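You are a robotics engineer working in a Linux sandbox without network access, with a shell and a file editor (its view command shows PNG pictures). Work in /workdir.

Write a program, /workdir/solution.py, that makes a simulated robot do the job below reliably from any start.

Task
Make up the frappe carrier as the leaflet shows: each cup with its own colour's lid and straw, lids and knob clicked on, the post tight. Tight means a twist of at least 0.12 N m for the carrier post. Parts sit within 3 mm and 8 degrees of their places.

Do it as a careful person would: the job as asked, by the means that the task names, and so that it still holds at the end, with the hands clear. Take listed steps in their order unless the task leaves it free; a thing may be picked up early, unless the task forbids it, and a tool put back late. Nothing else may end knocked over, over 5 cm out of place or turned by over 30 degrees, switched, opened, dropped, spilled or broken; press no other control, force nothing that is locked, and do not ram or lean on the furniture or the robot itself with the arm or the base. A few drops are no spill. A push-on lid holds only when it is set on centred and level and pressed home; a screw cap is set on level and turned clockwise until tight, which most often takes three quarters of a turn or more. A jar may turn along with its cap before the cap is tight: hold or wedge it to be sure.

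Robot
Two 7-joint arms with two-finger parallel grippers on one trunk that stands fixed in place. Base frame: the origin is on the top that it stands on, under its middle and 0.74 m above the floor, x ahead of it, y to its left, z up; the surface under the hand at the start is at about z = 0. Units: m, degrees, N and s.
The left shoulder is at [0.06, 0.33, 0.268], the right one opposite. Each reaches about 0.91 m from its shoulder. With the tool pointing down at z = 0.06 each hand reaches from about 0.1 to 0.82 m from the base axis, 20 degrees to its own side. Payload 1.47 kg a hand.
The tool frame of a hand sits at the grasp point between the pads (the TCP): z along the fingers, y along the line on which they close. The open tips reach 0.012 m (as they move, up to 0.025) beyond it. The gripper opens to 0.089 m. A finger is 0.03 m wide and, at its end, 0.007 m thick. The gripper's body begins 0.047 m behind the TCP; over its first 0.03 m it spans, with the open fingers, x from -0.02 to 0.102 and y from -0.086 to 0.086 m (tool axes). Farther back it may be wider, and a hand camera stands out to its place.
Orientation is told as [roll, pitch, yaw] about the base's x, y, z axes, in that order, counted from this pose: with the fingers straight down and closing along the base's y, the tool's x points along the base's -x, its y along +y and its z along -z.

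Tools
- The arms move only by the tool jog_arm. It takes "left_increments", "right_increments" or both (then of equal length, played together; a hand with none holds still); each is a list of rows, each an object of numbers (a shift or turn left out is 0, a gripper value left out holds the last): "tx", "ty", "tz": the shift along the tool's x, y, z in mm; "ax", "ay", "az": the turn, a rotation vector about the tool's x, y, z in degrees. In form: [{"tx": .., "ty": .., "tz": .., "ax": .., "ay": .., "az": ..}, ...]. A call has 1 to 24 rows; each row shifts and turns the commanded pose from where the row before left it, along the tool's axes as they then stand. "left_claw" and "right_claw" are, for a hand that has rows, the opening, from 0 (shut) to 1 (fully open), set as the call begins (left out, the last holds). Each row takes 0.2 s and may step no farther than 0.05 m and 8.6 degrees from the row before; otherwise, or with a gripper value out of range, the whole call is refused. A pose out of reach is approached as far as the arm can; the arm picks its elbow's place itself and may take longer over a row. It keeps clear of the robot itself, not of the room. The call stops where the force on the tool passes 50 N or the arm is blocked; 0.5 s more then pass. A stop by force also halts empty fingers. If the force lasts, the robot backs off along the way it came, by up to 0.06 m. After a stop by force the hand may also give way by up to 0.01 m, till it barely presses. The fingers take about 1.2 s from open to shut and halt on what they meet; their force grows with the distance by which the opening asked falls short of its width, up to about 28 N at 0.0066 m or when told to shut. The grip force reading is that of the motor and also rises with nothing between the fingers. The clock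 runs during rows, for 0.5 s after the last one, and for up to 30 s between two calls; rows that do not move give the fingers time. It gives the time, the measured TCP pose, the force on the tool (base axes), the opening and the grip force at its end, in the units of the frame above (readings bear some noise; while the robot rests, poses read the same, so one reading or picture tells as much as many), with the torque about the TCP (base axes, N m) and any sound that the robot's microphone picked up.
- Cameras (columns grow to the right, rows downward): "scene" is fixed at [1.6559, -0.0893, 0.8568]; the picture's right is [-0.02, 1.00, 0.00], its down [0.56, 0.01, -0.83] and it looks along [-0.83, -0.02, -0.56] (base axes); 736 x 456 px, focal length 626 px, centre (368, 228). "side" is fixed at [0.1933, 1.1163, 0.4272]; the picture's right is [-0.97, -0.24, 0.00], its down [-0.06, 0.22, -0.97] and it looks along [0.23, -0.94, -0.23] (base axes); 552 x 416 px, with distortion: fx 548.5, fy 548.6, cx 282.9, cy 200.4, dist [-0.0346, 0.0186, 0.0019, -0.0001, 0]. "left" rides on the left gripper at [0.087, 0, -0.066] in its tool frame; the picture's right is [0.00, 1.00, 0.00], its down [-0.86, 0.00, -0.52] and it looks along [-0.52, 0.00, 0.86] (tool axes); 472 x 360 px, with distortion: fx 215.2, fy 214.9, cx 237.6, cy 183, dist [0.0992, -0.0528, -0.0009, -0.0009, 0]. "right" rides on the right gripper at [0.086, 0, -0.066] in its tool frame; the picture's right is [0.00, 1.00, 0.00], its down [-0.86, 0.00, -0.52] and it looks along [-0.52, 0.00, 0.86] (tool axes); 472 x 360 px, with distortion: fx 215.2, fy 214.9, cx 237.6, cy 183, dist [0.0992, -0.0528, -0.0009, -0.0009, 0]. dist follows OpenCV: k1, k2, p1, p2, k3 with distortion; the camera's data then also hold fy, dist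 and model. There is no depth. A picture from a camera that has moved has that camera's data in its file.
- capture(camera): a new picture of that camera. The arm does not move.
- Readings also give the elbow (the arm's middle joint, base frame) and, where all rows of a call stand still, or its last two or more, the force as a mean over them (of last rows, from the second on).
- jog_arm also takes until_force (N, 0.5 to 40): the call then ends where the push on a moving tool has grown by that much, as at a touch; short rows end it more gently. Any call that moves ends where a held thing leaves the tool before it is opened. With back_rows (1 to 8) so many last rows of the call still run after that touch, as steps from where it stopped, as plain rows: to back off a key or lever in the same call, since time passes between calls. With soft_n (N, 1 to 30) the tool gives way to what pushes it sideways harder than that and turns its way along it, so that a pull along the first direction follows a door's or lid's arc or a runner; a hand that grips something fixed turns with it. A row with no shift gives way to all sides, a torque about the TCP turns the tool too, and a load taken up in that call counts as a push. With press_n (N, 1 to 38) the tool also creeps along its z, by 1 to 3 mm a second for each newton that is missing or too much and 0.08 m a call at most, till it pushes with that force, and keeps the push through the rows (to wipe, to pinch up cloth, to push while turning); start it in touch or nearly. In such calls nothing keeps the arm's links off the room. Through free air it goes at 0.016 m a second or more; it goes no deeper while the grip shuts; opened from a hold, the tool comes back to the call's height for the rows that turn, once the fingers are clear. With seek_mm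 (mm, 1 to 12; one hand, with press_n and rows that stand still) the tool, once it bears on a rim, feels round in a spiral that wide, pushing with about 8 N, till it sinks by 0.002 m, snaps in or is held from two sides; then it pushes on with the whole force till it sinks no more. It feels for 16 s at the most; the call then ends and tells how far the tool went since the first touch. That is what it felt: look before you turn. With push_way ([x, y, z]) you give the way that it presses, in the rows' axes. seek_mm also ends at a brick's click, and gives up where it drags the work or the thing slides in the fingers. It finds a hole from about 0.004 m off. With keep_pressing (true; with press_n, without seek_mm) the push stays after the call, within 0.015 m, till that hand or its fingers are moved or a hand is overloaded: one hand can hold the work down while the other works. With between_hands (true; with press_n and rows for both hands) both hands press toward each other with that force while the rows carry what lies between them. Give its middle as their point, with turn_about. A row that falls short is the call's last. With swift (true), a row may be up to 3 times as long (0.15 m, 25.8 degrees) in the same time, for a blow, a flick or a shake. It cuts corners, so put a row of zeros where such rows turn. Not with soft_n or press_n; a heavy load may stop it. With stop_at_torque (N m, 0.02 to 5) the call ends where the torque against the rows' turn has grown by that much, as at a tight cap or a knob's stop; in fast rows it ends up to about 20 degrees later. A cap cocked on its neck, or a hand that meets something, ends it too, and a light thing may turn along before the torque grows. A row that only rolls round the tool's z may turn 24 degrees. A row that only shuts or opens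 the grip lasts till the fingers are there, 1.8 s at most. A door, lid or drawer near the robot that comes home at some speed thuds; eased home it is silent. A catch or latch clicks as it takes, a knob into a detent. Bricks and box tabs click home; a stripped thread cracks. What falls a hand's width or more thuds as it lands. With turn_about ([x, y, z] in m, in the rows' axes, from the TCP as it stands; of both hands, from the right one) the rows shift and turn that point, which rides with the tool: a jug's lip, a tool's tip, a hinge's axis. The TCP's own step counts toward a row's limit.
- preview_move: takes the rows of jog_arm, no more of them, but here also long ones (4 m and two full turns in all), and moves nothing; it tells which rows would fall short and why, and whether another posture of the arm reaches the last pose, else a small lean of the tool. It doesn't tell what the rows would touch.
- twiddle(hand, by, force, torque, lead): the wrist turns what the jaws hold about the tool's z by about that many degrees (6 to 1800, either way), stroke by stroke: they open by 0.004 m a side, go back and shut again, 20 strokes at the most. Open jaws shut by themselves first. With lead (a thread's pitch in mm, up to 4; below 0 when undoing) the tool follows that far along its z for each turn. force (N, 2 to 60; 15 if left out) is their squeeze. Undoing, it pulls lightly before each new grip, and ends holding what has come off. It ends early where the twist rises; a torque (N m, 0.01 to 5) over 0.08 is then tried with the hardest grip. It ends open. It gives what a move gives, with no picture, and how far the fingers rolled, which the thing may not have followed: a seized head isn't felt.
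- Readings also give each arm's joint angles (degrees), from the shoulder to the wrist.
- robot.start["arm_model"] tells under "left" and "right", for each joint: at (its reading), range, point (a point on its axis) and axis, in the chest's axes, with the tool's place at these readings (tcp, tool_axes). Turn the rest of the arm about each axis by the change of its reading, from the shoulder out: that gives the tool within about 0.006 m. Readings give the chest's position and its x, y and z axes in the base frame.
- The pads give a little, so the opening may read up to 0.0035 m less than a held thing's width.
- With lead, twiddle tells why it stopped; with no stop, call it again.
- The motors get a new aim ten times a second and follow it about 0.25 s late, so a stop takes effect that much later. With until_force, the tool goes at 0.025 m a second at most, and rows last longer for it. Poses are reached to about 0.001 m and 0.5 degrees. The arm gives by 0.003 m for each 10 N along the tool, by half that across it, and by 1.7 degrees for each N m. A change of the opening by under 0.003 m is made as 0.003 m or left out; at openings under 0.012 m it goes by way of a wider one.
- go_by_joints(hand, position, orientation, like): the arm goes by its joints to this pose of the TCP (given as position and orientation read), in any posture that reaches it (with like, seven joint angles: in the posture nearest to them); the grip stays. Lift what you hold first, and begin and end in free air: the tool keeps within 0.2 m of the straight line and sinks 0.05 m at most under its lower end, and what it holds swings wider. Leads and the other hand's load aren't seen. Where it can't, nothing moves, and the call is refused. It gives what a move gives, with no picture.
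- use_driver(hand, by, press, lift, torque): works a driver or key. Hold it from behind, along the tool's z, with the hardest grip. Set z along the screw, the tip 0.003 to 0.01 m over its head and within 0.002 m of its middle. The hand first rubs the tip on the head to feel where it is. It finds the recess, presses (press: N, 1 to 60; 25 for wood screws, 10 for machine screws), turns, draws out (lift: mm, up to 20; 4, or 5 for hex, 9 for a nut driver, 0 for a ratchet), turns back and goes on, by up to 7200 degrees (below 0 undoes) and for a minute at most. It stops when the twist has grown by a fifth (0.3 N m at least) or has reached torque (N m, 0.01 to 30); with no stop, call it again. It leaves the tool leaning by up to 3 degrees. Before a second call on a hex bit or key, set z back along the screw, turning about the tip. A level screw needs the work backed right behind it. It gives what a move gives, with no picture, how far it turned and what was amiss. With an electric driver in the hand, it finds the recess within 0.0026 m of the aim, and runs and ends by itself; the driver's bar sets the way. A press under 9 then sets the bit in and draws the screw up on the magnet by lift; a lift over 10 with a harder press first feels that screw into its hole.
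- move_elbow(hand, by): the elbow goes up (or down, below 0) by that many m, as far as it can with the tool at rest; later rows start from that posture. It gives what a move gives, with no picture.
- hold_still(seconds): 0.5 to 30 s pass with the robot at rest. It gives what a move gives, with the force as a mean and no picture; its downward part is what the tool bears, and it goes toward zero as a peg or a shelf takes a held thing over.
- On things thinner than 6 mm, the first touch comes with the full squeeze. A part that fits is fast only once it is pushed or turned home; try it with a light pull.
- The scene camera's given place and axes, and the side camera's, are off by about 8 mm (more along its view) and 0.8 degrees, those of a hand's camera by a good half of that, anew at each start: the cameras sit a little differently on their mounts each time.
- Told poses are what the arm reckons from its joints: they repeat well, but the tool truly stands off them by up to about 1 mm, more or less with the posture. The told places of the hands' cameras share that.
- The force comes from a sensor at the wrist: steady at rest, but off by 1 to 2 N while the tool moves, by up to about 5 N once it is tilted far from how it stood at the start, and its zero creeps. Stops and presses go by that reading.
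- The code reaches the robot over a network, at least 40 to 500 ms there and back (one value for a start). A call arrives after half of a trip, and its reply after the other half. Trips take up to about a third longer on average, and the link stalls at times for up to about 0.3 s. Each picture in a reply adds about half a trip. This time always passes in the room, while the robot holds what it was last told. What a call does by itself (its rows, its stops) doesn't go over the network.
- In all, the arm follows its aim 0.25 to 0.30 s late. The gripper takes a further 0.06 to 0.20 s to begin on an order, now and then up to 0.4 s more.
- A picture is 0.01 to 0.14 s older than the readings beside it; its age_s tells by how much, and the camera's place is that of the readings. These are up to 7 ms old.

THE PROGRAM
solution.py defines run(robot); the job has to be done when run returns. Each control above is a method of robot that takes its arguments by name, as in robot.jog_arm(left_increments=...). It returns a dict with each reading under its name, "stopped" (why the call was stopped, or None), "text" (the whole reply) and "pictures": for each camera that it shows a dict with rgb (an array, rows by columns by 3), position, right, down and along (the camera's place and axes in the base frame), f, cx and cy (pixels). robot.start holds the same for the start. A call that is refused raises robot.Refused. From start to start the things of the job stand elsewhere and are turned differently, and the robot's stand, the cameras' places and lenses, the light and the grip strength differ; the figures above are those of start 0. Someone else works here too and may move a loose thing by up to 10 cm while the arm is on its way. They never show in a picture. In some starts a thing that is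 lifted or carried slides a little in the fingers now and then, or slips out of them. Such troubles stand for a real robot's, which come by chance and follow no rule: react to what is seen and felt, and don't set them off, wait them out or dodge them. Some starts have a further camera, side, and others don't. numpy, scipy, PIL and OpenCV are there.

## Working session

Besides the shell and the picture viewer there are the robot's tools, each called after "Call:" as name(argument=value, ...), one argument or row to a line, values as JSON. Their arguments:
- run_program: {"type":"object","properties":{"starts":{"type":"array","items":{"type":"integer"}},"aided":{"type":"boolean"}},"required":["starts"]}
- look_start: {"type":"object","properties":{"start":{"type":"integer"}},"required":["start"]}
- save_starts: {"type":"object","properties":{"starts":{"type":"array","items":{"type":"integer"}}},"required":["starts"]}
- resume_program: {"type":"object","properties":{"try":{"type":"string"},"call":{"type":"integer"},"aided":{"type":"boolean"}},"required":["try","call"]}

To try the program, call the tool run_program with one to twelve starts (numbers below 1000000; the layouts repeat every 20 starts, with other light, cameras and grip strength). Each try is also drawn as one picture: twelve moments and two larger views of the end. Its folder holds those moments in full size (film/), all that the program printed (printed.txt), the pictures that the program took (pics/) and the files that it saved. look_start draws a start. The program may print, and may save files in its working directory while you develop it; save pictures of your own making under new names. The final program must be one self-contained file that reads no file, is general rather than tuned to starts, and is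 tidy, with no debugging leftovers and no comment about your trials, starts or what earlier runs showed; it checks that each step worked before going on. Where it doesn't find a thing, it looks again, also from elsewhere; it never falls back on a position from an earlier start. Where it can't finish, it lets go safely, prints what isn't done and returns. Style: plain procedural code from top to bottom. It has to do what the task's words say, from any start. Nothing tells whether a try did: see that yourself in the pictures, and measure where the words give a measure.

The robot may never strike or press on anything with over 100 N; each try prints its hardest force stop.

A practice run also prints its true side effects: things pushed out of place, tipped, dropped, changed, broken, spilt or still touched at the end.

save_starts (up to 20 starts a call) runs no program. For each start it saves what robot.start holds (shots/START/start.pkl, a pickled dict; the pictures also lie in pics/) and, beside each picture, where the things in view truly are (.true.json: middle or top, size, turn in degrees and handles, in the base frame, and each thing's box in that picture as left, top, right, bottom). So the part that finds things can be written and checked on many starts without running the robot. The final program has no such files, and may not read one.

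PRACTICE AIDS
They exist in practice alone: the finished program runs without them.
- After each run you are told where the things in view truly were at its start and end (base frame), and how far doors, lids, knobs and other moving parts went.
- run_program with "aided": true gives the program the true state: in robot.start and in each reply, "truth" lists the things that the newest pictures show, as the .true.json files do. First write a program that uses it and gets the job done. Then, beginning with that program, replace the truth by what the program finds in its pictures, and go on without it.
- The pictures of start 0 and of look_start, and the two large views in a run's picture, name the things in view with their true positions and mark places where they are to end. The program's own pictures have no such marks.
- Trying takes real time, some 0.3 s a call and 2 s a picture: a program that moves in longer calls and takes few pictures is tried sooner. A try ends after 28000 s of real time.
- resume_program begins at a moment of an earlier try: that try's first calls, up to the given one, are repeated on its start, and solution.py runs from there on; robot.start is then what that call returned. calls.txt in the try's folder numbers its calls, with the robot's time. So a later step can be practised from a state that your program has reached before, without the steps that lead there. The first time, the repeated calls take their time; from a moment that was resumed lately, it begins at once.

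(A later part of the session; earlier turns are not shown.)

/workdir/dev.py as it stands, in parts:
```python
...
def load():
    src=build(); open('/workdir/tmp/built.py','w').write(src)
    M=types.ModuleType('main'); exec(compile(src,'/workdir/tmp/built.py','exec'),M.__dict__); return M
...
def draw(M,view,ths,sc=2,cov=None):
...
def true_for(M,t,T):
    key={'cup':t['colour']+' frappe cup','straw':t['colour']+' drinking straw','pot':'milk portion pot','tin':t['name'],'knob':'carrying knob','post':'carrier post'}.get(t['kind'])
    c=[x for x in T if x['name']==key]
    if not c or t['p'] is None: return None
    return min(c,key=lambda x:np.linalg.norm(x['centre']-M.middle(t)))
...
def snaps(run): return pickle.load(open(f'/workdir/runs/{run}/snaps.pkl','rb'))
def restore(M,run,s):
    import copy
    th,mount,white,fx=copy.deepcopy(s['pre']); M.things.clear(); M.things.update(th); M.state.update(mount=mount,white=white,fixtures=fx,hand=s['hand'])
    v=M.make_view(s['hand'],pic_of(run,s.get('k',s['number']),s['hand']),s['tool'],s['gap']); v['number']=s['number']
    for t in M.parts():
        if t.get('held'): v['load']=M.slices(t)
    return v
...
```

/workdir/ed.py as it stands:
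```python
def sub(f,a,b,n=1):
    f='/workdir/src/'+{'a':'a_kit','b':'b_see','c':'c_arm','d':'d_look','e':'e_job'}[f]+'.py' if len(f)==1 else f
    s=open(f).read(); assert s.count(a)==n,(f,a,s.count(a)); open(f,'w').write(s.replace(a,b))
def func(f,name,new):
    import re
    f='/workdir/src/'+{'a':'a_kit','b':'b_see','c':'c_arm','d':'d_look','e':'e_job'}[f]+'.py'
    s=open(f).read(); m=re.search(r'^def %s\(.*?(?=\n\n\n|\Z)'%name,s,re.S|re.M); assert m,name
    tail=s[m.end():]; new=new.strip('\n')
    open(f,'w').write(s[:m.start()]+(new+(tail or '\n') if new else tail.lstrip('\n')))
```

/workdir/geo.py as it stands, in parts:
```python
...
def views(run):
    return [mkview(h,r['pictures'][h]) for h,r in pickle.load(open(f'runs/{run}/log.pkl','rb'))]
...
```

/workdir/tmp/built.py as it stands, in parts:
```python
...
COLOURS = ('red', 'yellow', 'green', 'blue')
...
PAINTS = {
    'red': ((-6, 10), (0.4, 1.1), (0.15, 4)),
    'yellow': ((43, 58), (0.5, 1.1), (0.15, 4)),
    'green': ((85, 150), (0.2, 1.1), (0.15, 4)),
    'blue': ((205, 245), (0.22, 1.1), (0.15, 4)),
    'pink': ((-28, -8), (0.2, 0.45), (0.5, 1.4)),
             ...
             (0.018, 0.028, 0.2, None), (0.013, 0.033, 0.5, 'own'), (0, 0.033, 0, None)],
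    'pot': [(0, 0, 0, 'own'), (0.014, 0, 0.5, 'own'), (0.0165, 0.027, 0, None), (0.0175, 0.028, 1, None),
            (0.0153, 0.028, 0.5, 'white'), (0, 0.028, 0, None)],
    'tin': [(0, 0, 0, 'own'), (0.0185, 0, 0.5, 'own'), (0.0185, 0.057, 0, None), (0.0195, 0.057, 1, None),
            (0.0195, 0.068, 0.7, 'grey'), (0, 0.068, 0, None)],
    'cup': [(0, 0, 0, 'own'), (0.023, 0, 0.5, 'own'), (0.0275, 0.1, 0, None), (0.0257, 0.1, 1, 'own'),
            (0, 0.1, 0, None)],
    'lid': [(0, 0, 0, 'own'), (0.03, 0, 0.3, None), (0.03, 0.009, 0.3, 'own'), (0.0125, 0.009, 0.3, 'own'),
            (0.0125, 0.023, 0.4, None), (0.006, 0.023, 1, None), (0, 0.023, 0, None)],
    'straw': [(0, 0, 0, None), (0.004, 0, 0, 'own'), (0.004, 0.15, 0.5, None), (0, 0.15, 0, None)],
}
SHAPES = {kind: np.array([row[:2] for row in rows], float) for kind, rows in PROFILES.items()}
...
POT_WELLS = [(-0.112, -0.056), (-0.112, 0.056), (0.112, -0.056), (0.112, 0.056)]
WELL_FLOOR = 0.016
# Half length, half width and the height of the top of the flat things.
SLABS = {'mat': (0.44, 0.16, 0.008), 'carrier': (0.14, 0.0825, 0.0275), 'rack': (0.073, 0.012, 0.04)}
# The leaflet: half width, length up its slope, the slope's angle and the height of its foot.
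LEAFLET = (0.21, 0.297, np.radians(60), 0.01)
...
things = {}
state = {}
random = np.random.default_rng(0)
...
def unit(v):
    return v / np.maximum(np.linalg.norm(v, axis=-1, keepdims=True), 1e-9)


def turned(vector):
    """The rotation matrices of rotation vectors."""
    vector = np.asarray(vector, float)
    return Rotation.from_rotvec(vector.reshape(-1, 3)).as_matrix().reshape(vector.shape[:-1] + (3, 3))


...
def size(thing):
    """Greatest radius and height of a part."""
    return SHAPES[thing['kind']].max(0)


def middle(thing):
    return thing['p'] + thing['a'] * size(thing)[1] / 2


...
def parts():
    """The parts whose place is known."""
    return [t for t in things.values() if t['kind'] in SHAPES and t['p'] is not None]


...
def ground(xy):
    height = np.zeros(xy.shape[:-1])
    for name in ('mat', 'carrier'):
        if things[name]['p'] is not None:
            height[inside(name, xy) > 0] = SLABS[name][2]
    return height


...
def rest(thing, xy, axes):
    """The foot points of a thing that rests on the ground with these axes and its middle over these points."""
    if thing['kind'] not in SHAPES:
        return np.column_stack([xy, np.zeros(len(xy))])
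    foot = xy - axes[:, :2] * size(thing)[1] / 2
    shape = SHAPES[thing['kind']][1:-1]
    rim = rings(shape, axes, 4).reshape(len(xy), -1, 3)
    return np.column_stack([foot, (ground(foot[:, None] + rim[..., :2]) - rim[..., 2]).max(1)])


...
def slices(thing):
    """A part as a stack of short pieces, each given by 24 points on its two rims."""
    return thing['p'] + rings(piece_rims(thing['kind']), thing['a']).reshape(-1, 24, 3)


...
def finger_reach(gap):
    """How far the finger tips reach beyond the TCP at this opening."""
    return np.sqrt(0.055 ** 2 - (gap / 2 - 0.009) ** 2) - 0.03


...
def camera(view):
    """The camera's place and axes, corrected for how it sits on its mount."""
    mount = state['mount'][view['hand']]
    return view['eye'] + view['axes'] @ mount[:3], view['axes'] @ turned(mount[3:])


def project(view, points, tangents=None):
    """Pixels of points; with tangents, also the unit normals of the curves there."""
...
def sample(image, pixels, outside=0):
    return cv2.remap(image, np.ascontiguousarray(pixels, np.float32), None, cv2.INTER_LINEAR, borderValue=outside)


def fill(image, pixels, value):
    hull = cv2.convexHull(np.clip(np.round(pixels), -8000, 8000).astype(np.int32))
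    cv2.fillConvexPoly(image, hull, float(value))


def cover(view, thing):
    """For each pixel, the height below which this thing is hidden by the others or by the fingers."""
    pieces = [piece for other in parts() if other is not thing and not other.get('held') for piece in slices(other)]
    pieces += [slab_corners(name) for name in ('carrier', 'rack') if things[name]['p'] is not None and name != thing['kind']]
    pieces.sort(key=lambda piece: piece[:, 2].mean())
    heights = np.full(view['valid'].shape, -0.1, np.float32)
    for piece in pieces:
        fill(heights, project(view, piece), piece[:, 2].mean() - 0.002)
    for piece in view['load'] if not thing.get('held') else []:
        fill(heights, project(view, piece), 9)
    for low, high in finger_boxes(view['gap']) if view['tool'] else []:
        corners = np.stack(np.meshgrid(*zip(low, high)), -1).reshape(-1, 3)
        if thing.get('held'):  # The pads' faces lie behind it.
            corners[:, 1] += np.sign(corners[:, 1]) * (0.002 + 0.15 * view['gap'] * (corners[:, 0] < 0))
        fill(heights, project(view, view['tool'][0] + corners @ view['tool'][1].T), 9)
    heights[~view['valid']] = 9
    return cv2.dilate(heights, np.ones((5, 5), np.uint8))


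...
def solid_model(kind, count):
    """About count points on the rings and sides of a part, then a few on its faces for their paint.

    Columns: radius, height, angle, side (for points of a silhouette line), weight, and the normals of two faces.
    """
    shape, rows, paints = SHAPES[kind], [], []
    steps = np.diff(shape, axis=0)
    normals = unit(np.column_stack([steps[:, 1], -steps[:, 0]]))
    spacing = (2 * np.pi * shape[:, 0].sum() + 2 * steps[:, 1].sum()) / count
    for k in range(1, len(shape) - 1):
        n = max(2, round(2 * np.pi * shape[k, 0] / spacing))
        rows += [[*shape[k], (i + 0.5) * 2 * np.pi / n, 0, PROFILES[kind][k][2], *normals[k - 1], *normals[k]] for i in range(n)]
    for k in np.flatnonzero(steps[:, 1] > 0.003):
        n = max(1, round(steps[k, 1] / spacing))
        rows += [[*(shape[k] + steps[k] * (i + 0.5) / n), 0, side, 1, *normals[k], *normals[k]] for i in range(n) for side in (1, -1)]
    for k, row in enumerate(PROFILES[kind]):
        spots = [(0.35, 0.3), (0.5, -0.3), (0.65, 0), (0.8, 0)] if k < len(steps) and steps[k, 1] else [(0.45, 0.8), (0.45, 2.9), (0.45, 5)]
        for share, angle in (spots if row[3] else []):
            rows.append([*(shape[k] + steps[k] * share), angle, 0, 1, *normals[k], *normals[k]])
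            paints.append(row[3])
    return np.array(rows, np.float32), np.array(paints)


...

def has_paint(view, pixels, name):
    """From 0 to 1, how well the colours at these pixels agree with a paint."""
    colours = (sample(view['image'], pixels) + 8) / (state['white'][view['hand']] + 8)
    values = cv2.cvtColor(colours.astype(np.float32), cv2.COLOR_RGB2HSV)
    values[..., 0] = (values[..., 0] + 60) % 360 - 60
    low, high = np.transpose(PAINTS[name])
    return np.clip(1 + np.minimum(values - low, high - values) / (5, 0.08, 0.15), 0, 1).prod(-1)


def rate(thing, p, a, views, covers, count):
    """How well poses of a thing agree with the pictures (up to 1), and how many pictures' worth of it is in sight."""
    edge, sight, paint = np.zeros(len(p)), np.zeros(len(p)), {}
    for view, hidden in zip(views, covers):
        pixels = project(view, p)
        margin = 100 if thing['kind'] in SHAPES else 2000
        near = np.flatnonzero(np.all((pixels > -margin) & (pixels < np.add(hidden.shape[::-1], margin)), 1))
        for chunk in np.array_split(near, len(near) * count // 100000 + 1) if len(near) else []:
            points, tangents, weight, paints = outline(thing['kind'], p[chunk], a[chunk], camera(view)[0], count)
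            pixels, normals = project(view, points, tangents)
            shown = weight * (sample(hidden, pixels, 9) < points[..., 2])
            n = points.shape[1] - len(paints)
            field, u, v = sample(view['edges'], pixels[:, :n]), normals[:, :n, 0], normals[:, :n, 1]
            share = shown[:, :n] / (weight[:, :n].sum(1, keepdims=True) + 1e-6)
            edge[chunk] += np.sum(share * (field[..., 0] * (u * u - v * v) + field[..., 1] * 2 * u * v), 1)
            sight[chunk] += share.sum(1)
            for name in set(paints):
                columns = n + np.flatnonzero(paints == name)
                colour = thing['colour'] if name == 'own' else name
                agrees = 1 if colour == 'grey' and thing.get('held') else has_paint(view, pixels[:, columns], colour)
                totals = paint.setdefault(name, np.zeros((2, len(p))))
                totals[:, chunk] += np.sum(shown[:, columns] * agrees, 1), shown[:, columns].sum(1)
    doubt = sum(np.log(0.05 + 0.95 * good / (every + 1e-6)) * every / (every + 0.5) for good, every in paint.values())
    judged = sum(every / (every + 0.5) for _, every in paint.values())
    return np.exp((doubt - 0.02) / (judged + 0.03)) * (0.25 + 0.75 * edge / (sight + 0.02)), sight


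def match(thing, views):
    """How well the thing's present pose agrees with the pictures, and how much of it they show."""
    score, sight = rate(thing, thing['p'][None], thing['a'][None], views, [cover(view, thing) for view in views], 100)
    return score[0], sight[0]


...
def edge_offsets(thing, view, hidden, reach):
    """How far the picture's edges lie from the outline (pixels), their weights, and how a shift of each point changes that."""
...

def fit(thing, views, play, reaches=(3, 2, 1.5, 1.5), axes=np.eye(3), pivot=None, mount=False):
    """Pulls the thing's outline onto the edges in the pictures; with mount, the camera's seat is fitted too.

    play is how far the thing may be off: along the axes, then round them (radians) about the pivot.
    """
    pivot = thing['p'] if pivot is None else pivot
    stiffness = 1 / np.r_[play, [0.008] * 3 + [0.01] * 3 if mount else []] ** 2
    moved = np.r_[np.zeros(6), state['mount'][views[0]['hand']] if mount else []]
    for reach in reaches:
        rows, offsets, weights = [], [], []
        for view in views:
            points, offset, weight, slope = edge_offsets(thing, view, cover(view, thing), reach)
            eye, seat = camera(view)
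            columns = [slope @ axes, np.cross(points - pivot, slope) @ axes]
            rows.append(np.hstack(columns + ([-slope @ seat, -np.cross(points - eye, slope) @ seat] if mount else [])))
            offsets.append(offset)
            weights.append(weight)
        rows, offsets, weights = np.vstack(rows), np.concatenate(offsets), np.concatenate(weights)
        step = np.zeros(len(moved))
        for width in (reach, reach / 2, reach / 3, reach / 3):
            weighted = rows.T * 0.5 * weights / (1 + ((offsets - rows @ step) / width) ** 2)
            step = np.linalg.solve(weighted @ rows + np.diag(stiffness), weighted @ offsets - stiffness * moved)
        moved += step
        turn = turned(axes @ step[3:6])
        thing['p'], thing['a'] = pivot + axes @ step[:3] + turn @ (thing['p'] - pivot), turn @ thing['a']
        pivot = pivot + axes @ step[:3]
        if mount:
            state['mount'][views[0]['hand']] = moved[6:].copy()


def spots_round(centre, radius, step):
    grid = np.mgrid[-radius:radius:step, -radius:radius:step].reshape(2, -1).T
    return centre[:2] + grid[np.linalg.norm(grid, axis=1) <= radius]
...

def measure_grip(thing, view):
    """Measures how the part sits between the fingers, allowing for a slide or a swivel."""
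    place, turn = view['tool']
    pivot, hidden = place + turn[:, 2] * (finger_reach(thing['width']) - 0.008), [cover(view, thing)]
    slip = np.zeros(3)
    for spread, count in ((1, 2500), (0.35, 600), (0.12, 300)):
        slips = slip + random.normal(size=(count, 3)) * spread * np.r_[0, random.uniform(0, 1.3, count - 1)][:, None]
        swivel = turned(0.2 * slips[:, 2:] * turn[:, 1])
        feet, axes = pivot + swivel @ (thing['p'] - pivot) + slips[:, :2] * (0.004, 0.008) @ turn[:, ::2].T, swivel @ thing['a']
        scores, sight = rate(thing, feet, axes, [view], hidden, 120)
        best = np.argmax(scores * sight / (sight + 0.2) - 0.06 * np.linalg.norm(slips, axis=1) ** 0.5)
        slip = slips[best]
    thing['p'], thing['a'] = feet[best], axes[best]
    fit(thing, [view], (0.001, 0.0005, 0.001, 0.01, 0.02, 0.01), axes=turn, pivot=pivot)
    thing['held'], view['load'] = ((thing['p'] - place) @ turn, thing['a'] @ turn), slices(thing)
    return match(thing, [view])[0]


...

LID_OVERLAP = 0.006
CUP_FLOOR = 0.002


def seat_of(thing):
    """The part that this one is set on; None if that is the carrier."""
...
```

```bash
cd /workdir && export OMP_NUM_THREADS=1 OPENBLAS_NUM_THREADS=1 && cp -r src tmp/src_ctx4 && python3 - <<'E'
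from ed import *
sub('a',"""    'straw': [(0, 0, 0, None), (0.004, 0, 0, 'own'), (0.004, 0.15, 0.5, None), (0, 0.15, 0, None)],""",
"""    'straw': [(0, 0, 0, None), (0.0037, 0, 0.5, 'own'), (0.0037, 0.15, 0.3, None), (0.0027, 0.15, 0.6, None),
              (0, 0.15, 0, None)],""")
sub('a',"WELL_FLOOR = 0.016\n","WELL_FLOOR = 0.016\nFLOOR = 0.002  # Thickness of the floor of a cup, and of the rack.\nLID_OVERLAP = 0.0065\n")
sub('e',"LID_OVERLAP = 0.006\nCUP_FLOOR = 0.002\n\n\n","")
sub('e',"CUP_FLOOR","FLOOR",2)
sub('a',"""    return np.column_stack([foot, (ground(foot[:, None] + rim[..., :2]) - rim[..., 2]).max(1)])""",
"""    racked = (thing['kind'] == 'straw') * (axes[:, 2] > 0.98)
    return np.column_stack([foot, (ground(foot[:, None] + rim[..., :2]) - rim[..., 2]).max(1) + FLOOR * racked])""")
# fewer points on long thin sides
sub('b',"""    spacing = (2 * np.pi * shape[:, 0].sum() + 2 * steps[:, 1].sum()) / count
""","""    lengths = np.minimum(steps[:, 1], 14 * shape[:, 0].max())
    spacing = (2 * np.pi * shape[:, 0].sum() + 2 * lengths.sum()) / count
""")
sub('b',"n = max(1, round(steps[k, 1] / spacing))","n = max(1, round(lengths[k] / spacing))")
sub('b','''def has_paint(view, pixels, name):
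    """From 0 to 1, how well the colours at these pixels agree with a paint."""''','''def has_paint(view, pixels, name, shade=1):
    """From 0 to 1, how well the colours at these pixels agree with a paint; shade is how much darker they may be."""''')
sub('b',"""    low, high = np.transpose(PAINTS[name])
    return np.clip(1 + np.minimum(values - low, high - values) / (5, 0.08, 0.15), 0, 1).prod(-1)""",
"""    low, high = np.transpose(PAINTS[name])
    return np.clip(1 + np.minimum(values - low * (1, 1, shade), high - values) / (5, 0.08, 0.15 * shade), 0, 1).prod(-1)""")
sub('b',"""            for name in set(paints):
                columns = n + np.flatnonzero(paints == name)
                colour = thing['colour'] if name == 'own' else name
                agrees = 1 if colour == 'grey' and thing.get('held') else has_paint(view, pixels[:, columns], colour)
""","""            shade = 0.45 if np.linalg.norm(p[chunk] - view['eye'], axis=1).mean() < 0.21 else 1
            for name in set(paints):
                columns = n + np.flatnonzero(paints == name)
                colour = thing['colour'] if name == 'own' else name
                unsure = colour not in COLOURS and (thing.get('held') or thing.get('placed'))  # It mirrors what is round it.
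                agrees = 1 if unsure else has_paint(view, pixels[:, columns], colour, shade)
""")
sub('b',"""    for piece in view['load'] if not thing.get('held') else []:
        fill(heights, project(view, piece), 9)
""","""    for piece in view['load'] if not thing.get('held') else []:
        fill(heights, project(view, piece), 9)
    if thing.get('held') and thing['kind'] == 'straw':  # It doesn't show against its own lid.
        for other in parts():
            if other is not thing and other['colour'] == thing['colour']:
                fill(heights, project(view, slices(other).reshape(-1, 3)), 9)
""")
func('b','fit','''
def fit(thing, views, play, reaches=(3, 2, 1.5, 1.5), axes=np.eye(3), pivot=None, mount=False):
    """Pulls the thing's outline onto the edges in the pictures; with mount, the camera's seat is fitted too.

    play is how far the thing may be off: along the axes, then round them (radians) about the pivot.
    A part may also look a little thicker or thinner than it is.
    """
    pivot = thing['p'] if pivot is None else pivot
    stiffness = 1 / np.r_[play, 3e-4 if thing['kind'] in SHAPES else 1e-6, [0.008] * 3 + [0.01] * 3 if mount else []] ** 2
    moved = np.r_[np.zeros(7), state['mount'][views[0]['hand']] if mount else []]
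    for reach in reaches:
        rows, offsets, weights = [], [], []
        for view in views:
            points, offset, weight, slope = edge_offsets(thing, view, cover(view, thing), reach)
            eye, seat = camera(view)
            outward = unit(np.cross(np.cross(thing['a'], points - thing['p']), thing['a']))
            columns = [slope @ axes, np.cross(points - pivot, slope) @ axes, np.sum(slope * outward, 1, keepdims=True)]
            rows.append(np.hstack(columns + ([-slope @ seat, -np.cross(points - eye, slope) @ seat] if mount else [])))
            offsets.append(offset)
            weights.append(weight)
        rows, offsets, weights = np.vstack(rows), np.concatenate(offsets), np.concatenate(weights)
        step, moved[6] = np.zeros(len(moved)), 0
        for width in (reach, reach / 2, reach / 3, reach / 3):
            weighted = rows.T * 0.5 * weights / (1 + ((offsets - rows @ step) / width) ** 2)
            step = np.linalg.solve(weighted @ rows + np.diag(stiffness), weighted @ offsets - stiffness * moved)
        moved += step
        turn = turned(axes @ step[3:6])
        thing['p'], thing['a'] = pivot + axes @ step[:3] + turn @ (thing['p'] - pivot), turn @ thing['a']
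        pivot = pivot + axes @ step[:3]
        if mount:
            state['mount'][views[0]['hand']] = moved[7:].copy()
''')
func('d','measure_grip','''
def ends_at(straw, view, hidden, feet, axes):
    """From 0 to 1, how plainly the straw's colour reaches just as far as these feet."""
    sight = unit(view['eye'] - feet)
    across = np.cross(np.cross(axes, sight), axes)
    step = 0.0028 * axes / np.maximum(np.linalg.norm(across, axis=1, keepdims=True), 0.2)
    pixels = project(view, (feet + size(straw)[0] * unit(across))[:, None] + step[:, None] * np.array([[1], [2], [-1], [-2]]))
    own = has_paint(view, pixels, straw['colour'])
    return np.where(sample(hidden, pixels, 9).max(1) > 1, 0.5, own[:, :2].mean(1) * (1 - own[:, 2:].mean(1)))


def measure_grip(thing, view):
    """Measures how the part sits between the fingers, allowing for a slide or a swivel; tells how well that fits."""
    place, turn = view['tool']
    pivot, hidden = place + turn[:, 2] * (finger_reach(thing['width']) - 0.008), cover(view, thing)
    slips = np.zeros((1, 3))
    for spread, count in ((1, 3000), (0.35, 900), (0.12, 450)):
        noise = random.normal(size=(count, 3)) * spread * random.uniform(0, 1.3, (count, 1))
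        slips = np.vstack([slips, np.resize(slips, (count, 3)) + noise])
        swivel = turned(0.2 * slips[:, 2:] * turn[:, 1])
        feet, axes = pivot + swivel @ (thing['p'] - pivot) + slips[:, :2] * (0.003, 0.008) @ turn[:, ::2].T, swivel @ thing['a']
        scores, sight = rate(thing, feet, axes, [view], [hidden], 120)
        if thing['kind'] == 'straw':
            scores *= 0.6 + 0.4 * ends_at(thing, view, hidden, feet, axes)
        best = np.argsort(0.07 * np.linalg.norm(slips, axis=1) ** 0.5 - scores * sight / (sight + 0.2))[:6]
        slips = slips[best]
    thing['p'], thing['a'] = feet[best[0]], axes[best[0]]
    fit(thing, [view], (0.001, 0.0005, 0.001, 0.01, 0.02, 0.01), axes=turn, pivot=pivot)
    thing['held'], view['load'] = ((thing['p'] - place) @ turn, thing['a'] @ turn), slices(thing)
    return match(thing, [view])[0]
''')
E
cat > tmp/g5.py <<'E'
# measure_grip from perturbed priors: error of the foot (mm, level) against the truth
from dev import *
import copy,collections
M=load(); rng=np.random.default_rng(1); R=collections.defaultdict(list)
for run in sys.argv[1:]:
  seen=collections.Counter()
  for s in snaps(run):
    if s['what']=='measure_grip':
        seen[s['name']]+=1
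        if seen[s['name']]>3: continue
        v=restore(M,run,s); t=M.things[s['name']]; place,turn=s['tool']
        q=true_for(M,t,s['truth'])
        if q and q['tilt']<1 and t['kind']=='straw': t['p']=np.array(q['centre'])-M.UP*M.size(t)[1]/2; t['a']=M.UP
        p0,a0=t['p'],t['a']; m=M.measure_grip(t,v); ref=t['p'],t['a']
        o=f"{run} {s['number']} {t['name']} {m:.2f} moved {((ref[0]-p0)@turn*1000).round(1)} err {((M.middle(t)-q['centre'])@turn*1000).round(1) if q else ''} |"
        piv=place+turn[:,2]*0.015
        for dx,dz,sw in ((0,-.005,0),(0,-.01,0),(0,0,.12),(0,0,-.12),(.003,-.004,0)):
            S=M.turned(sw*turn[:,1]); t['p']=piv+S@(ref[0]-piv)+turn@[dx,0,dz]; t['a']=S@ref[1]
            M.measure_grip(t,v); e=(t['p']-ref[0])*1000; o+=' %.1f/%.0f'%(np.hypot(*e[:2]),e[2])
        print(o,flush=True)
E
python3 tmp/g5.py 010_start0 010_start3 010_start11 > tmp/o1 & python3 tmp/g5.py 010_start9 010_start14 010_start16 > tmp/o2; wait; cat tmp/o1 tmp/o2 | sed 's/  */ /g; s/010_start//'
```

```text
0 13 post 0.67 moved [ 0.2 0.2 -0. ] err [-0.8 -0.4 0.2] | 0.4/-1 0.6/-1 0.5/-1 0.6/-1 0.1/-0
0 14 post 0.67 moved [-0.1 -0.2 -0.5] err [-1.2 -0.2 0.9] | 0.3/-0 0.5/-1 0.4/-0 0.5/-1 0.7/2
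3 13 red cup 0.81 moved [ 0.4 -0.2 0.2] err [-0.2 -0.1 1. ] | 0.5/1 0.4/0 0.5/0 0.4/0 0.5/1
3 14 red cup 0.81 moved [ 1.3 -0.2 -0.2] err [-0.1 -0.5 0.2] | 0.2/-0 0.2/-0 0.3/-0 0.3/-0 0.2/-0
3 17 red lid 0.68 moved [-0.2 -0.2 -0.4] err | 0.5/1 0.5/1 1.9/0 0.3/0 1.2/1
3 18 red lid 0.66 moved [-0.1 -0. 0.3] err | 0.1/0 0.0/0 0.1/0 0.1/-0 0.4/0
3 21 red straw 0.73 moved [-7.9 0.9 -1.1] err [-3.7 1. -0.9] | 0.6/5 0.5/10 0.8/1 4.1/1 1.0/3
3 22 red straw 0.74 moved [ 0.1 0.7 -0.1] err [-0. 0.5 -0.1] | 22.8/4 22.3/5 23.8/2 16.4/1 22.2/6
3 23 red straw 0.70 moved [-19.1 -1.2 0.5] err [-21.9 0.5 3.2] | 1.6/4 0.8/10 18.4/-1 3.0/1 4.9/3
11 13 post 0.60 moved [ 0.8 0.2 -0.1] err [-0.4 -0.5 -0.3] | 0.3/-1 0.1/9 0.5/-1 2.0/-0 0.6/1
11 14 post 0.66 moved [-0.8 0. 0.3] err [-1.1 -0.5 0.6] | 0.4/-0 2.8/10 0.6/-1 0.5/-1 0.7/2
11 17 knob 0.71 moved [-0.1 0.3 -0.3] err [-1.4 0.8 0.5] | 0.3/0 0.1/-0 0.3/-0 0.4/-0 1.9/1
11 18 knob 0.69 moved [-0.1 0.3 0. ] err [-1.6 0.1 -0.1] | 0.3/-0 0.1/-0 0.1/-0 0.4/-0 0.8/0
11 20 knob 0.63 moved [ 0.1 0.6 -0.8] err [-1. 0.6 -0.2] | 0.4/-0 0.5/-0 0.5/-0 0.7/-0 0.1/0
11 25 milk pot 1 0.65 moved [-0.4 0. 0. ] err [-1.5 0. -0.6] | 0.3/-0 0.5/-1 2.9/0 0.5/-1 0.4/-1
11 26 milk pot 1 0.73 moved [ 0.4 -0.4 0.3] err [-1.8 -0.6 0.5] | 0.2/-0 0.3/-0 0.4/-1 0.5/-0 0.1/-0
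11 27 milk pot 1 0.71 moved [-11.7 -0.2 12.9] err [-5.9 -0.5 5.3] | 1.1/0 1.6/0 2.3/-1 0.9/0 4.5/0
11 35 milk pot 4 0.69 moved [-0.6 0.7 -0. ] err [-0.2 0.1 -0.7] | 0.8/0 0.6/0 2.5/0 1.2/-1 1.1/1
11 36 milk pot 4 0.71 moved [-1.1 -0.5 2.8] err [-2. 0.5 1.5] | 0.8/1 0.7/0 1.2/1 0.7/-1 1.7/1
9 13 milk pot 1 0.72 moved [-0.1 0.4 0.2] err [ 0.8 0.9 -0.2] | 2.0/-4 1.9/-4 0.7/0 1.9/-4 2.0/-4
9 14 milk pot 1 0.68 moved [-2.6 -0.4 2.7] err [-2.3 -0.2 2.5] | 0.3/0 0.3/0 0.7/-1 0.4/-0 1.4/2
14 16 blue cup 0.76 moved [ 0.8 -0.3 -0.4] err [-0.2 -0.8 -0.1] | 0.2/-0 0.3/-0 0.3/-0 0.3/-0 0.3/0
14 17 blue cup 0.75 moved [ 1. 0.1 -0.1] err [ 0.4 -0.9 -0.2] | 0.5/-0 0.4/-0 0.5/-1 0.5/-0 0.2/-0
14 20 blue lid 0.65 moved [-0.1 -0.9 0.2] err | 0.3/0 0.4/1 0.4/1 0.2/0 0.4/1
14 21 blue lid 0.61 moved [-0.3 -0.3 -0. ] err | 0.3/0 0.2/0 0.3/0 0.2/0 0.2/0
14 24 blue straw 0.76 moved [-8. -0.9 -0. ] err [-3.5 -1. 0.1] | 0.8/5 0.8/10 0.6/0 0.5/0 0.9/3
14 25 blue straw 0.62 moved [ 0.4 -1.9 0. ] err [ 0.3 -1.3 0. ] | 19.5/4 21.1/7 19.5/4 15.6/0 20.8/7
14 26 blue straw 0.72 moved [ 0.3 -1.5 0.2] err [ 0.3 -1.2 0.2] | 17.6/4 19.8/6 18.2/5 14.5/2 19.0/7
16 16 sugar tin 0.47 moved [-0.5 0.4 -0.3] err [-0.3 0.3 0.2] | 1.1/0 0.7/10 5.2/1 0.4/-0 2.5/4
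16 17 sugar tin 0.53 moved [ 0.1 -0. 0.4] err [0. 1. 0.1] | 0.3/-1 4.4/8 0.4/-1 0.5/-1 1.9/4
16 20 milk pot 2 0.64 moved [-0.6 0.8 -0.3] err [-2. 1.6 1. ] | 1.4/1 0.8/1 1.5/1 0.6/-0 3.8/2
16 21 milk pot 2 0.66 moved [ 1.5 0.8 -0.5] err [-1.9 1.4 0.5] | 1.3/1 1.3/0 1.2/0 0.8/-1 2.8/1
16 27 yellow cup 0.44 moved [-0.9 0.2 -0.3] err [ 1.9 1.4 -0.8] | 2.2/0 1.5/0 1.4/0 1.3/-0 2.4/1
16 28 yellow cup 0.51 moved [ 1.8 -0.3 -1.4] err [ 1.6 1.7 -0.9] | 0.8/-1 7.5/0 0.9/-1 1.0/-1 0.9/-1
```

```bash
cd /workdir && export OMP_NUM_THREADS=1 OPENBLAS_NUM_THREADS=1 && cat > tmp/g6.py <<'E'
from dev import *
M=load(); o=[]
for a in sys.argv[1:]:
    run,n=a.split(':')
    s=[s for s in snaps(run) if s['number']==int(n)][0]
    v=restore(M,run,s); t=M.things[s['name']]
    if t.get('held'):
        M.fit(t,[v],(0.001,0.0005,0.0001,0.01,0.01,0.01),axes=s['tool'][1])
    else: M.fit(t,[v],(0.003,0.003,1e-4,1e-4,1e-4,1e-4))
    print(a,s['what'],t['name'],M.match(t,[v]))
    c=M.project(v,M.middle(t)[None])[0]*4; x,y=int(c[0]),int(c[1])
    o.append(draw(M,v,[t],4)[y-230:y+250,x-210:x+210])
cv2.imwrite('tmp/a.png',np.vstack([np.hstack(o[i:i+4]) for i in range(0,len(o),4)]))
E
python3 tmp/g6.py 010_start9:13 010_start9:14 010_start11:36 010_start16:21 010_start16:16 010_start16:17 010_start11:20 010_start16:28
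```

```text
010_start9:13 measure_grip milk pot 1 (np.float64(0.709186942798848), np.float64(0.9999999403953552))
010_start9:14 measure_grip milk pot 1 (np.float64(0.6649673748824142), np.float64(1.0))
010_start11:36 measure_grip milk pot 4 (np.float64(0.6455392241856078), np.float64(0.9999999403953552))
010_start16:21 measure_grip milk pot 2 (np.float64(0.6531860046451113), np.float64(1.0))
010_start16:16 measure_grip sugar tin (np.float64(0.4726234093523229), np.float64(0.9999998807907104))
010_start16:17 measure_grip sugar tin (np.float64(0.5206307816859377), np.float64(0.9999998807907104))
010_start11:20 measure_grip knob (np.float64(0.642711150394781), np.float64(0.9999998807907104))
010_start16:28 measure_grip yellow cup (np.float64(0.38968873291281847), np.float64(0.9999999403953552))
```

View /workdir/tmp/a.png

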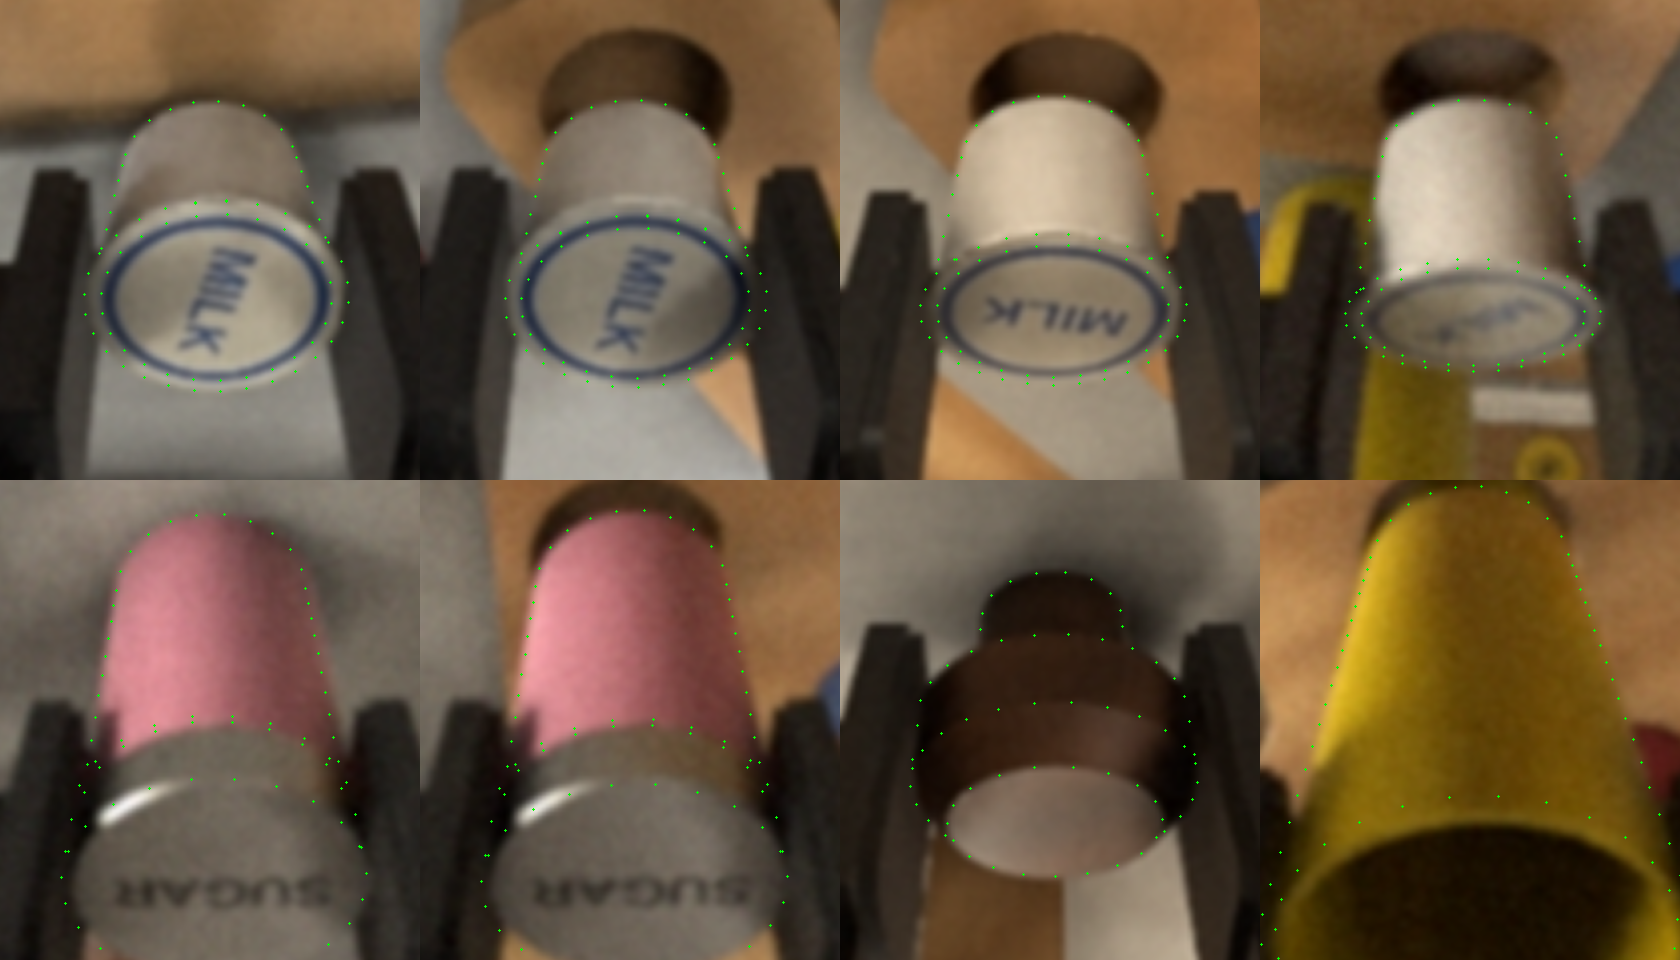

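```bash
cd /workdir && export OMP_NUM_THREADS=1 OPENBLAS_NUM_THREADS=1 && cat > tmp/g7.py <<'E'
# per-ring residuals (radial, axial) of the profiles, from near views
from dev import *
import collections
M=load(); R=collections.defaultdict(list)
for run in sys.argv[1:]:
  for s in snaps(run):
    if s['what'] in('measure_grip','locate'):
        v=restore(M,run,s); t=M.things[s['name']]
        q=true_for(M,t,s['truth'])
        if q and (q['tilt']>1 or np.linalg.norm(M.middle(t)-q['centre'])>0.012): continue
        if q: t['p']=np.array(q['centre'])-M.UP*M.size(t)[1]/2; t['a']=M.UP
        M.fit(t,[v],(0.003,0.003,1e-4,1e-4,1e-4,1e-4),(4,3,2,1.5))
        X,off,w,sl=M.edge_offsets(t,v,M.cover(v,t),2.5)
        rows,paints=M.solid_model(t['kind'],200); rows=rows[:-len(paints)]
        out=M.unit(np.cross(np.cross(t['a'],X-t['p']),t['a']))
        for r,o,k,a,b in zip(rows,off,w,np.sum(sl*out,1),sl@t['a']):
            if k>0.1: R[(t['kind'],)+((round(float(r[0]),4),round(float(r[1]),4)) if r[3]==0 else ('side',round(float(r[1])*2,1)/2))].append((o,k,a,b))
for k in sorted(R,key=str):
    o,w,a,b=np.array(R[k]).T; A=np.column_stack([a,b])/1000; x=np.zeros(2)
    for _ in range(5):
        ww=w/(1+((o-A@x)/0.5)**2); x=np.linalg.solve(A.T@(A*ww[:,None])+np.eye(2)*3,A.T@(ww*o))
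    print(k,len(o),x.round(2),'%.2f'%np.sqrt(np.average((o-A@x)**2,weights=w)))
E
python3 tmp/g7.py 010_start0 010_start3 010_start11 010_start9 010_start14 008_start0 008_start3 008_start9 008_start11 008_start14 2>&1 | tail -50
```

```text
Traceback (most recent call last):
  File "/workdir/tmp/g7.py", line 6, in <module>
    for s in snaps(run):
             ~~~~~^^^^^
  File "/workdir/dev.py", line 40, in snaps
    def snaps(run): return pickle.load(open(f'/workdir/runs/{run}/snaps.pkl','rb'))
                                       ~~~~^^^^^^^^^^^^^^^^^^^^^^^^^^^^^^^^^^^^^^^
FileNotFoundError: [Errno 2] No such file or directory: '/workdir/runs/008_start0/snaps.pkl'
```

```bash
cd /workdir && export OMP_NUM_THREADS=1 OPENBLAS_NUM_THREADS=1 && python3 tmp/g7.py 010_start0 010_start3 010_start11 010_start9 010_start14 2>&1 | tail -50
```

```text
('cup', 'side', 0.0) 98 [-0.1  0. ] 0.56
('cup', 'side', 0.05) 210 [ 0.07 -0.  ] 0.23
('cup', 'side', 0.1) 94 [-0.05  0.  ] 0.56
('cup', 0.023, 0.0) 112 [0.21 0.06] 0.42
('cup', 0.0257, 0.1) 317 [-0.6   0.67] 1.27
('cup', 0.0275, 0.1) 212 [-0.34  0.2 ] 0.87
('knob', 'side', 0.0) 82 [ 0.11 -0.08] 0.59
('knob', 'side', 0.05) 37 [-0.12  0.14] 0.34
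('knob', 0.0105, 0.0) 82 [0.22 0.01] 0.20
('knob', 0.0105, 0.014) 2 [ 0.04 -0.08] 0.39
('knob', 0.013, 0.033) 221 [0.11 0.11] 0.42
('knob', 0.018, 0.018) 127 [-0.16 -0.17] 0.49
('knob', 0.018, 0.028) 127 [-0.18 -0.01] 0.53
('lid', 'side', 0.0) 92 [0.1 0. ] 0.72
('lid', 0.006, 0.023) 72 [0.66 0.48] 0.73
('lid', 0.0125, 0.009) 54 [0.23 0.09] 1.06
('lid', 0.0125, 0.023) 149 [-0.09  0.09] 0.80
('lid', 0.03, 0.0) 138 [-0.09 -0.43] 0.32
('lid', 0.03, 0.009) 272 [ 0.09 -0.03] 0.49
('post', 'side', 0.0) 132 [-0.19  0.  ] 0.44
('post', 'side', 0.05) 249 [-0.11 -0.  ] 0.30
('post', 'side', 0.1) 266 [-0.11 -0.  ] 0.45
('post', 'side', 0.15) 197 [-0.16 -0.  ] 0.65
('post', 0.004, 0.15) 56 [0.03 0.3 ] 1.05
('post', 0.004, 0.162) 62 [-0.12 -0.44] 1.08
('post', 0.01, 0.0) 78 [-0.17  0.03] 0.76
('post', 0.01, 0.15) 157 [-0.19  0.03] 0.78
('pot', 'side', 0.0) 169 [ 0.08 -0.01] 0.87
('pot', 0.014, 0.0) 133 [0.11 0.14] 0.60
('pot', 0.0153, 0.028) 378 [-0.16  0.23] 0.55
('pot', 0.0165, 0.027) 18 [-0.07  0.05] 0.74
('pot', 0.0175, 0.028) 430 [-0.08 -0.02] 0.76
('straw', 'side', 0.05) 199 [-0.1  0. ] 0.52
('straw', 'side', 0.1) 286 [-0.19 -0.  ] 0.33
('straw', 'side', 0.15) 90 [-0.26 -0.  ] 0.80
('straw', 0.0027, 0.15) 126 [0.22 0.31] 0.71
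('straw', 0.0037, 0.15) 156 [-0.45  0.12] 0.72
```

```bash
cd /workdir && export OMP_NUM_THREADS=1 OPENBLAS_NUM_THREADS=1 && python3 - <<'E'
from ed import *
sub('a',"(0.0165, 0.027, 0, None), (0.0175, 0.028, 1, None),\n            (0.0153, 0.028, 0.5, 'white')","(0.0163, 0.027, 0, None), (0.0173, 0.028, 1, None),\n            (0.0151, 0.028, 0.5, 'white')")
sub('a',"(0.0195, 0.057, 1, None),\n            (0.0195, 0.068, 0.7, 'grey')","(0.0194, 0.057, 1, None),\n            (0.019, 0.068, 0.7, 'grey')")
sub('a',"(0.0275, 0.1, 0, None), (0.0257, 0.1, 1, 'own')","(0.0273, 0.1, 0, None), (0.0253, 0.1, 1, 'own')")
sub('a',"(0.006, 0.023, 1, None)","(0.0064, 0.023, 1, None)")
sub('a',"(0.0037, 0, 0.5, 'own'), (0.0037, 0.15, 0.3, None), (0.0027, 0.15, 0.6, None)","(0.0036, 0, 0.5, 'own'), (0.0036, 0.15, 0.3, None), (0.0028, 0.15, 0.6, None)")
sub('d',"np.where(sample(hidden, pixels, 9).max(1) > 1, 0.5,","np.where(sample(hidden, pixels, 9).max(1) > feet[:, 2], 0.5,")
sub('d',"""        best = np.argsort(0.07 * np.linalg.norm(slips, axis=1) ** 0.5 - scores * sight / (sight + 0.2))[:6]""",
"""        best = np.argsort(np.abs(slips) ** 0.7 @ (0.06, 0.05, 0.05) - scores * sight / (sight + 0.05))[:6]""")
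sub('d',"""    slips = np.zeros((1, 3))
""","""    across = unit(np.cross(turn[:, 1], UP))
    slides, slips = np.array([0.003 * across, 0.008 * np.cross(turn[:, 1], across)]), np.zeros((1, 3))
""")
sub('d',"slips[:, :2] * (0.003, 0.008) @ turn[:, ::2].T","slips[:, :2] @ slides")
sub('d',"* spread * random.uniform(0, 1.3, (count, 1))","* spread * random.choice([0, 0.5, 1, 1.4], (count, 3))")
E
python3 tmp/g5.py 010_start0 010_start3 010_start11 > tmp/o1 & python3 tmp/g5.py 010_start9 010_start14 010_start16 > tmp/o2; wait; cat tmp/o1 tmp/o2 | sed 's/  */ /g; s/010_start//'
```

```text
0 13 post 0.67 moved [ 0.2 0.2 -0. ] err [-0.8 -0.4 0.2] | 0.1/-0 0.1/-0 0.0/-0 0.2/-0 3.5/4
0 14 post 0.66 moved [-0. -0.2 -0.7] err [-1. -0.2 0.8] | 0.2/-0 0.2/-0 0.2/-0 0.3/-0 1.8/2
3 13 red cup 0.82 moved [ 1. -0.2 -1. ] err [-0.1 -0.1 -0.2] | 0.1/0 0.1/0 0.1/0 0.1/0 0.2/0
3 14 red cup 0.81 moved [ 1.3 -0.2 -0.6] err [ 0.2 -0.5 -0.2] | 0.0/-0 0.0/-0 0.1/-0 0.0/-0 0.0/-0
3 17 red lid 0.68 moved [-0. -0.2 -0.6] err | 0.1/0 0.0/0 0.1/0 0.0/0 1.0/1
3 18 red lid 0.67 moved [ 0. -0. 0.2] err | 0.1/-0 0.1/-0 0.1/0 0.1/-0 0.4/0
3 21 red straw 0.73 moved [-0.3 0.8 -0.2] err [-0.3 1. -0.2] | 4.3/0 15.3/10 4.6/0 15.4/2 5.6/4
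3 22 red straw 0.77 moved [0.1 0.7 0.5] err [0.1 0.6 0.5] | 0.2/0 0.2/0 3.7/0 15.3/2 1.7/4
3 23 red straw 0.71 moved [ 0.8 -0.7 6.2] err [-13.7 0.6 7.2] | 0.9/-0 0.4/18 18.0/1 15.1/1 3.8/3
11 13 post 0.60 moved [ 0.9 0.2 -0.3] err [-0.3 -0.5 -0.5] | 0.0/-0 0.4/10 0.2/-0 0.2/-0 3.7/1
11 14 post 0.66 moved [-0.9 0. 0.3] err [-1. -0.5 0.5] | 0.0/-0 0.7/11 0.0/-0 0.2/-0 3.1/2
11 17 knob 0.71 moved [-0.1 0.3 -0.3] err [-1.4 0.8 0.5] | 1.5/1 2.8/1 0.5/-0 0.2/0 2.0/1
11 18 knob 0.69 moved [-0.1 0.3 0. ] err [-1.5 0.1 -0.1] | 1.3/0 0.9/0 0.2/-0 0.1/-0 1.2/0
11 20 knob 0.64 moved [-0.1 0.6 -0.7] err [-1.1 0.6 -0.1] | 0.6/0 0.5/0 0.2/-0 0.1/-0 0.3/0
11 25 milk pot 1 0.66 moved [-0.4 0. -0.1] err [-1.4 0. -0.7] | 0.2/-0 0.2/-0 3.0/0 0.5/-0 5.9/3
11 26 milk pot 1 0.74 moved [ 0.1 -0.4 0.4] err [-2. -0.5 0.6] | 0.3/0 0.6/1 0.2/-0 0.2/-0 2.6/2
11 27 milk pot 1 0.65 moved [ -7.6 0.1 -11.3] err [ -8.5 -0.3 -16.5] | 2.4/0 5.6/0 0.2/-0 0.2/0 4.7/0
11 35 milk pot 4 0.67 moved [-0.2 0.6 0.8] err [ 0.1 -0. 0.1] | 0.4/1 1.0/2 1.2/2 1.1/1 3.0/3
11 36 milk pot 4 0.69 moved [ 0.1 -0.5 1.3] err [-0.7 0.5 0. ] | 0.5/0 1.0/-1 0.3/-0 0.4/-0 1.0/-1
9 13 milk pot 1 0.73 moved [-0.1 0.4 0.1] err [ 0.8 0.9 -0.3] | 0.1/-0 0.1/-0 0.1/-0 0.2/-0 0.3/0
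9 14 milk pot 1 0.67 moved [-1.1 -0.8 0.1] err [-0.6 -0.5 -0.1] | 0.2/0 0.5/1 0.1/-0 0.2/-0 0.2/-0
14 16 blue cup 0.77 moved [ 0.8 -0.1 -0.7] err [-0. -0.8 -0.3] | 0.1/0 0.1/0 0.1/0 0.1/0 0.2/0
14 17 blue cup 0.76 moved [ 1. 0.2 -0.4] err [ 0.6 -0.9 -0.5] | 0.1/-0 0.1/-0 0.2/-0 0.1/-0 0.2/-0
14 20 blue lid 0.64 moved [ 0.1 -0.9 -0. ] err | 0.2/0 0.2/0 0.2/0 0.2/-0 0.4/1
14 21 blue lid 0.62 moved [-0. -0.3 -0.4] err | 0.5/-1 0.4/-1 0.1/0 0.1/-0 0.2/0
14 24 blue straw 0.73 moved [ 0.3 -0.4 0.2] err [ 0.4 -0.7 0.2] | 2.6/5 1.4/28 3.2/0 5.7/0 4.0/32
14 25 blue straw 0.63 moved [ 0.6 -2. -0.1] err [ 0.4 -1.4 -0. ] | 4.5/0 0.3/10 1.6/0 15.4/2 8.4/4
14 26 blue straw 0.74 moved [ 0.5 -1.3 0.2] err [ 0.5 -1.2 0.2] | 0.5/-0 0.5/-0 0.7/-0 14.9/2 4.7/4
16 16 sugar tin 0.49 moved [ 0. 0.5 -1.5] err [ 0. 0.4 -1. ] | 0.3/-1 0.3/-1 1.4/-0 0.5/-0 2.4/4
16 17 sugar tin 0.55 moved [0.1 0.1 0.2] err [ 0.1 1.3 -0.2] | 0.2/-0 0.1/-0 0.1/-0 0.2/-0 1.7/4
16 20 milk pot 2 0.66 moved [-0.7 -0.1 -0.9] err [-2.2 0.7 0.5] | 1.9/1 3.1/1 0.2/-0 0.6/-0 3.8/2
16 21 milk pot 2 0.65 moved [0.8 1. 0.5] err [-1.9 1.7 1.3] | 1.5/1 2.6/1 1.4/1 0.3/0 3.6/2
16 27 yellow cup 0.44 moved [-1. 0.3 0.3] err [ 2. 1.5 -0.2] | 2.3/2 2.4/2 2.3/2 2.6/2 2.3/2
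16 28 yellow cup 0.49 moved [ 2.1 -0.3 -2.1] err [ 2.2 1.7 -1.6] | 0.1/0 0.1/-0 0.5/-1 0.5/-1 7.1/2
```

```bash
cd /workdir && for r in 010_start0 010_start11 010_start9 008_start0 008_start11; do echo $r; grep -h -i "rolled\|twist" runs/$r/texts.txt | cut -c1-420; grep -A8 "tighten" runs/$r/log.txt | grep "twiddle\|measure_carrier" | cut -c1-200 | head -3; done 2>/dev/null | head -50
```

```text
010_start0
48 fingers rolled: 1070.0 | strokes: 7
49 fingers rolled: 1.0 | strokes: 2 | stopped: the twist at the wrist rose to the torque asked for
  48  157.8    > twiddle  {'by': 1080, 'lead': 1.25, 'torque': 0.2} [0.5068, -0.1009, 0.167] [0.0, -0.9, 54.7] gap 0.0296 F [0.2, 0.1, -0.1] q [20, 9, 7, 116, -1, 54, 153]  
  49  220.3    > twiddle  {'by': 1080, 'lead': 1.25, 'torque': 0.2} [0.5072, -0.1008, 0.1669] [-0.1, 0.5, -134.8] gap 0.0296 F [0.0, 0.3, 0.0] q [8, 10, 20, 116, -4, 54, -15]  STOP the twist at the wr
  52  244.1    = measure_carrier True   m 0.88/1.0 v15 c [ 0.5054 -0.1008] 134.20 
010_start11
48 fingers rolled: 1070.0 | strokes: 7
49 fingers rolled: 1.0 | strokes: 2 | stopped: the twist at the wrist rose to the torque asked for
  48  151.5    > twiddle  {'by': 1080, 'lead': 1.25, 'torque': 0.2} [0.4715, -0.1359, 0.1659] [0.1, -0.3, 54.4] gap 0.0295 F [0.1, 0.2, -0.5] q [7, 1, 18, 126, 0, 52, 151]  
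  49  213.1    > twiddle  {'by': 1080, 'lead': 1.25, 'torque': 0.2} [0.4715, -0.1362, 0.1653] [0.0, -0.2, -135.1] gap 0.0295 F [0.4, 0.2, -0.2] q [6, 2, 20, 126, -1, 53, -19]  STOP the twist at the wr
  52  236.9    = measure_carrier True   m 0.88/1.0 v15 c [ 0.4698 -0.1364] 134.89 
010_start9
008_start0
008_start11
```

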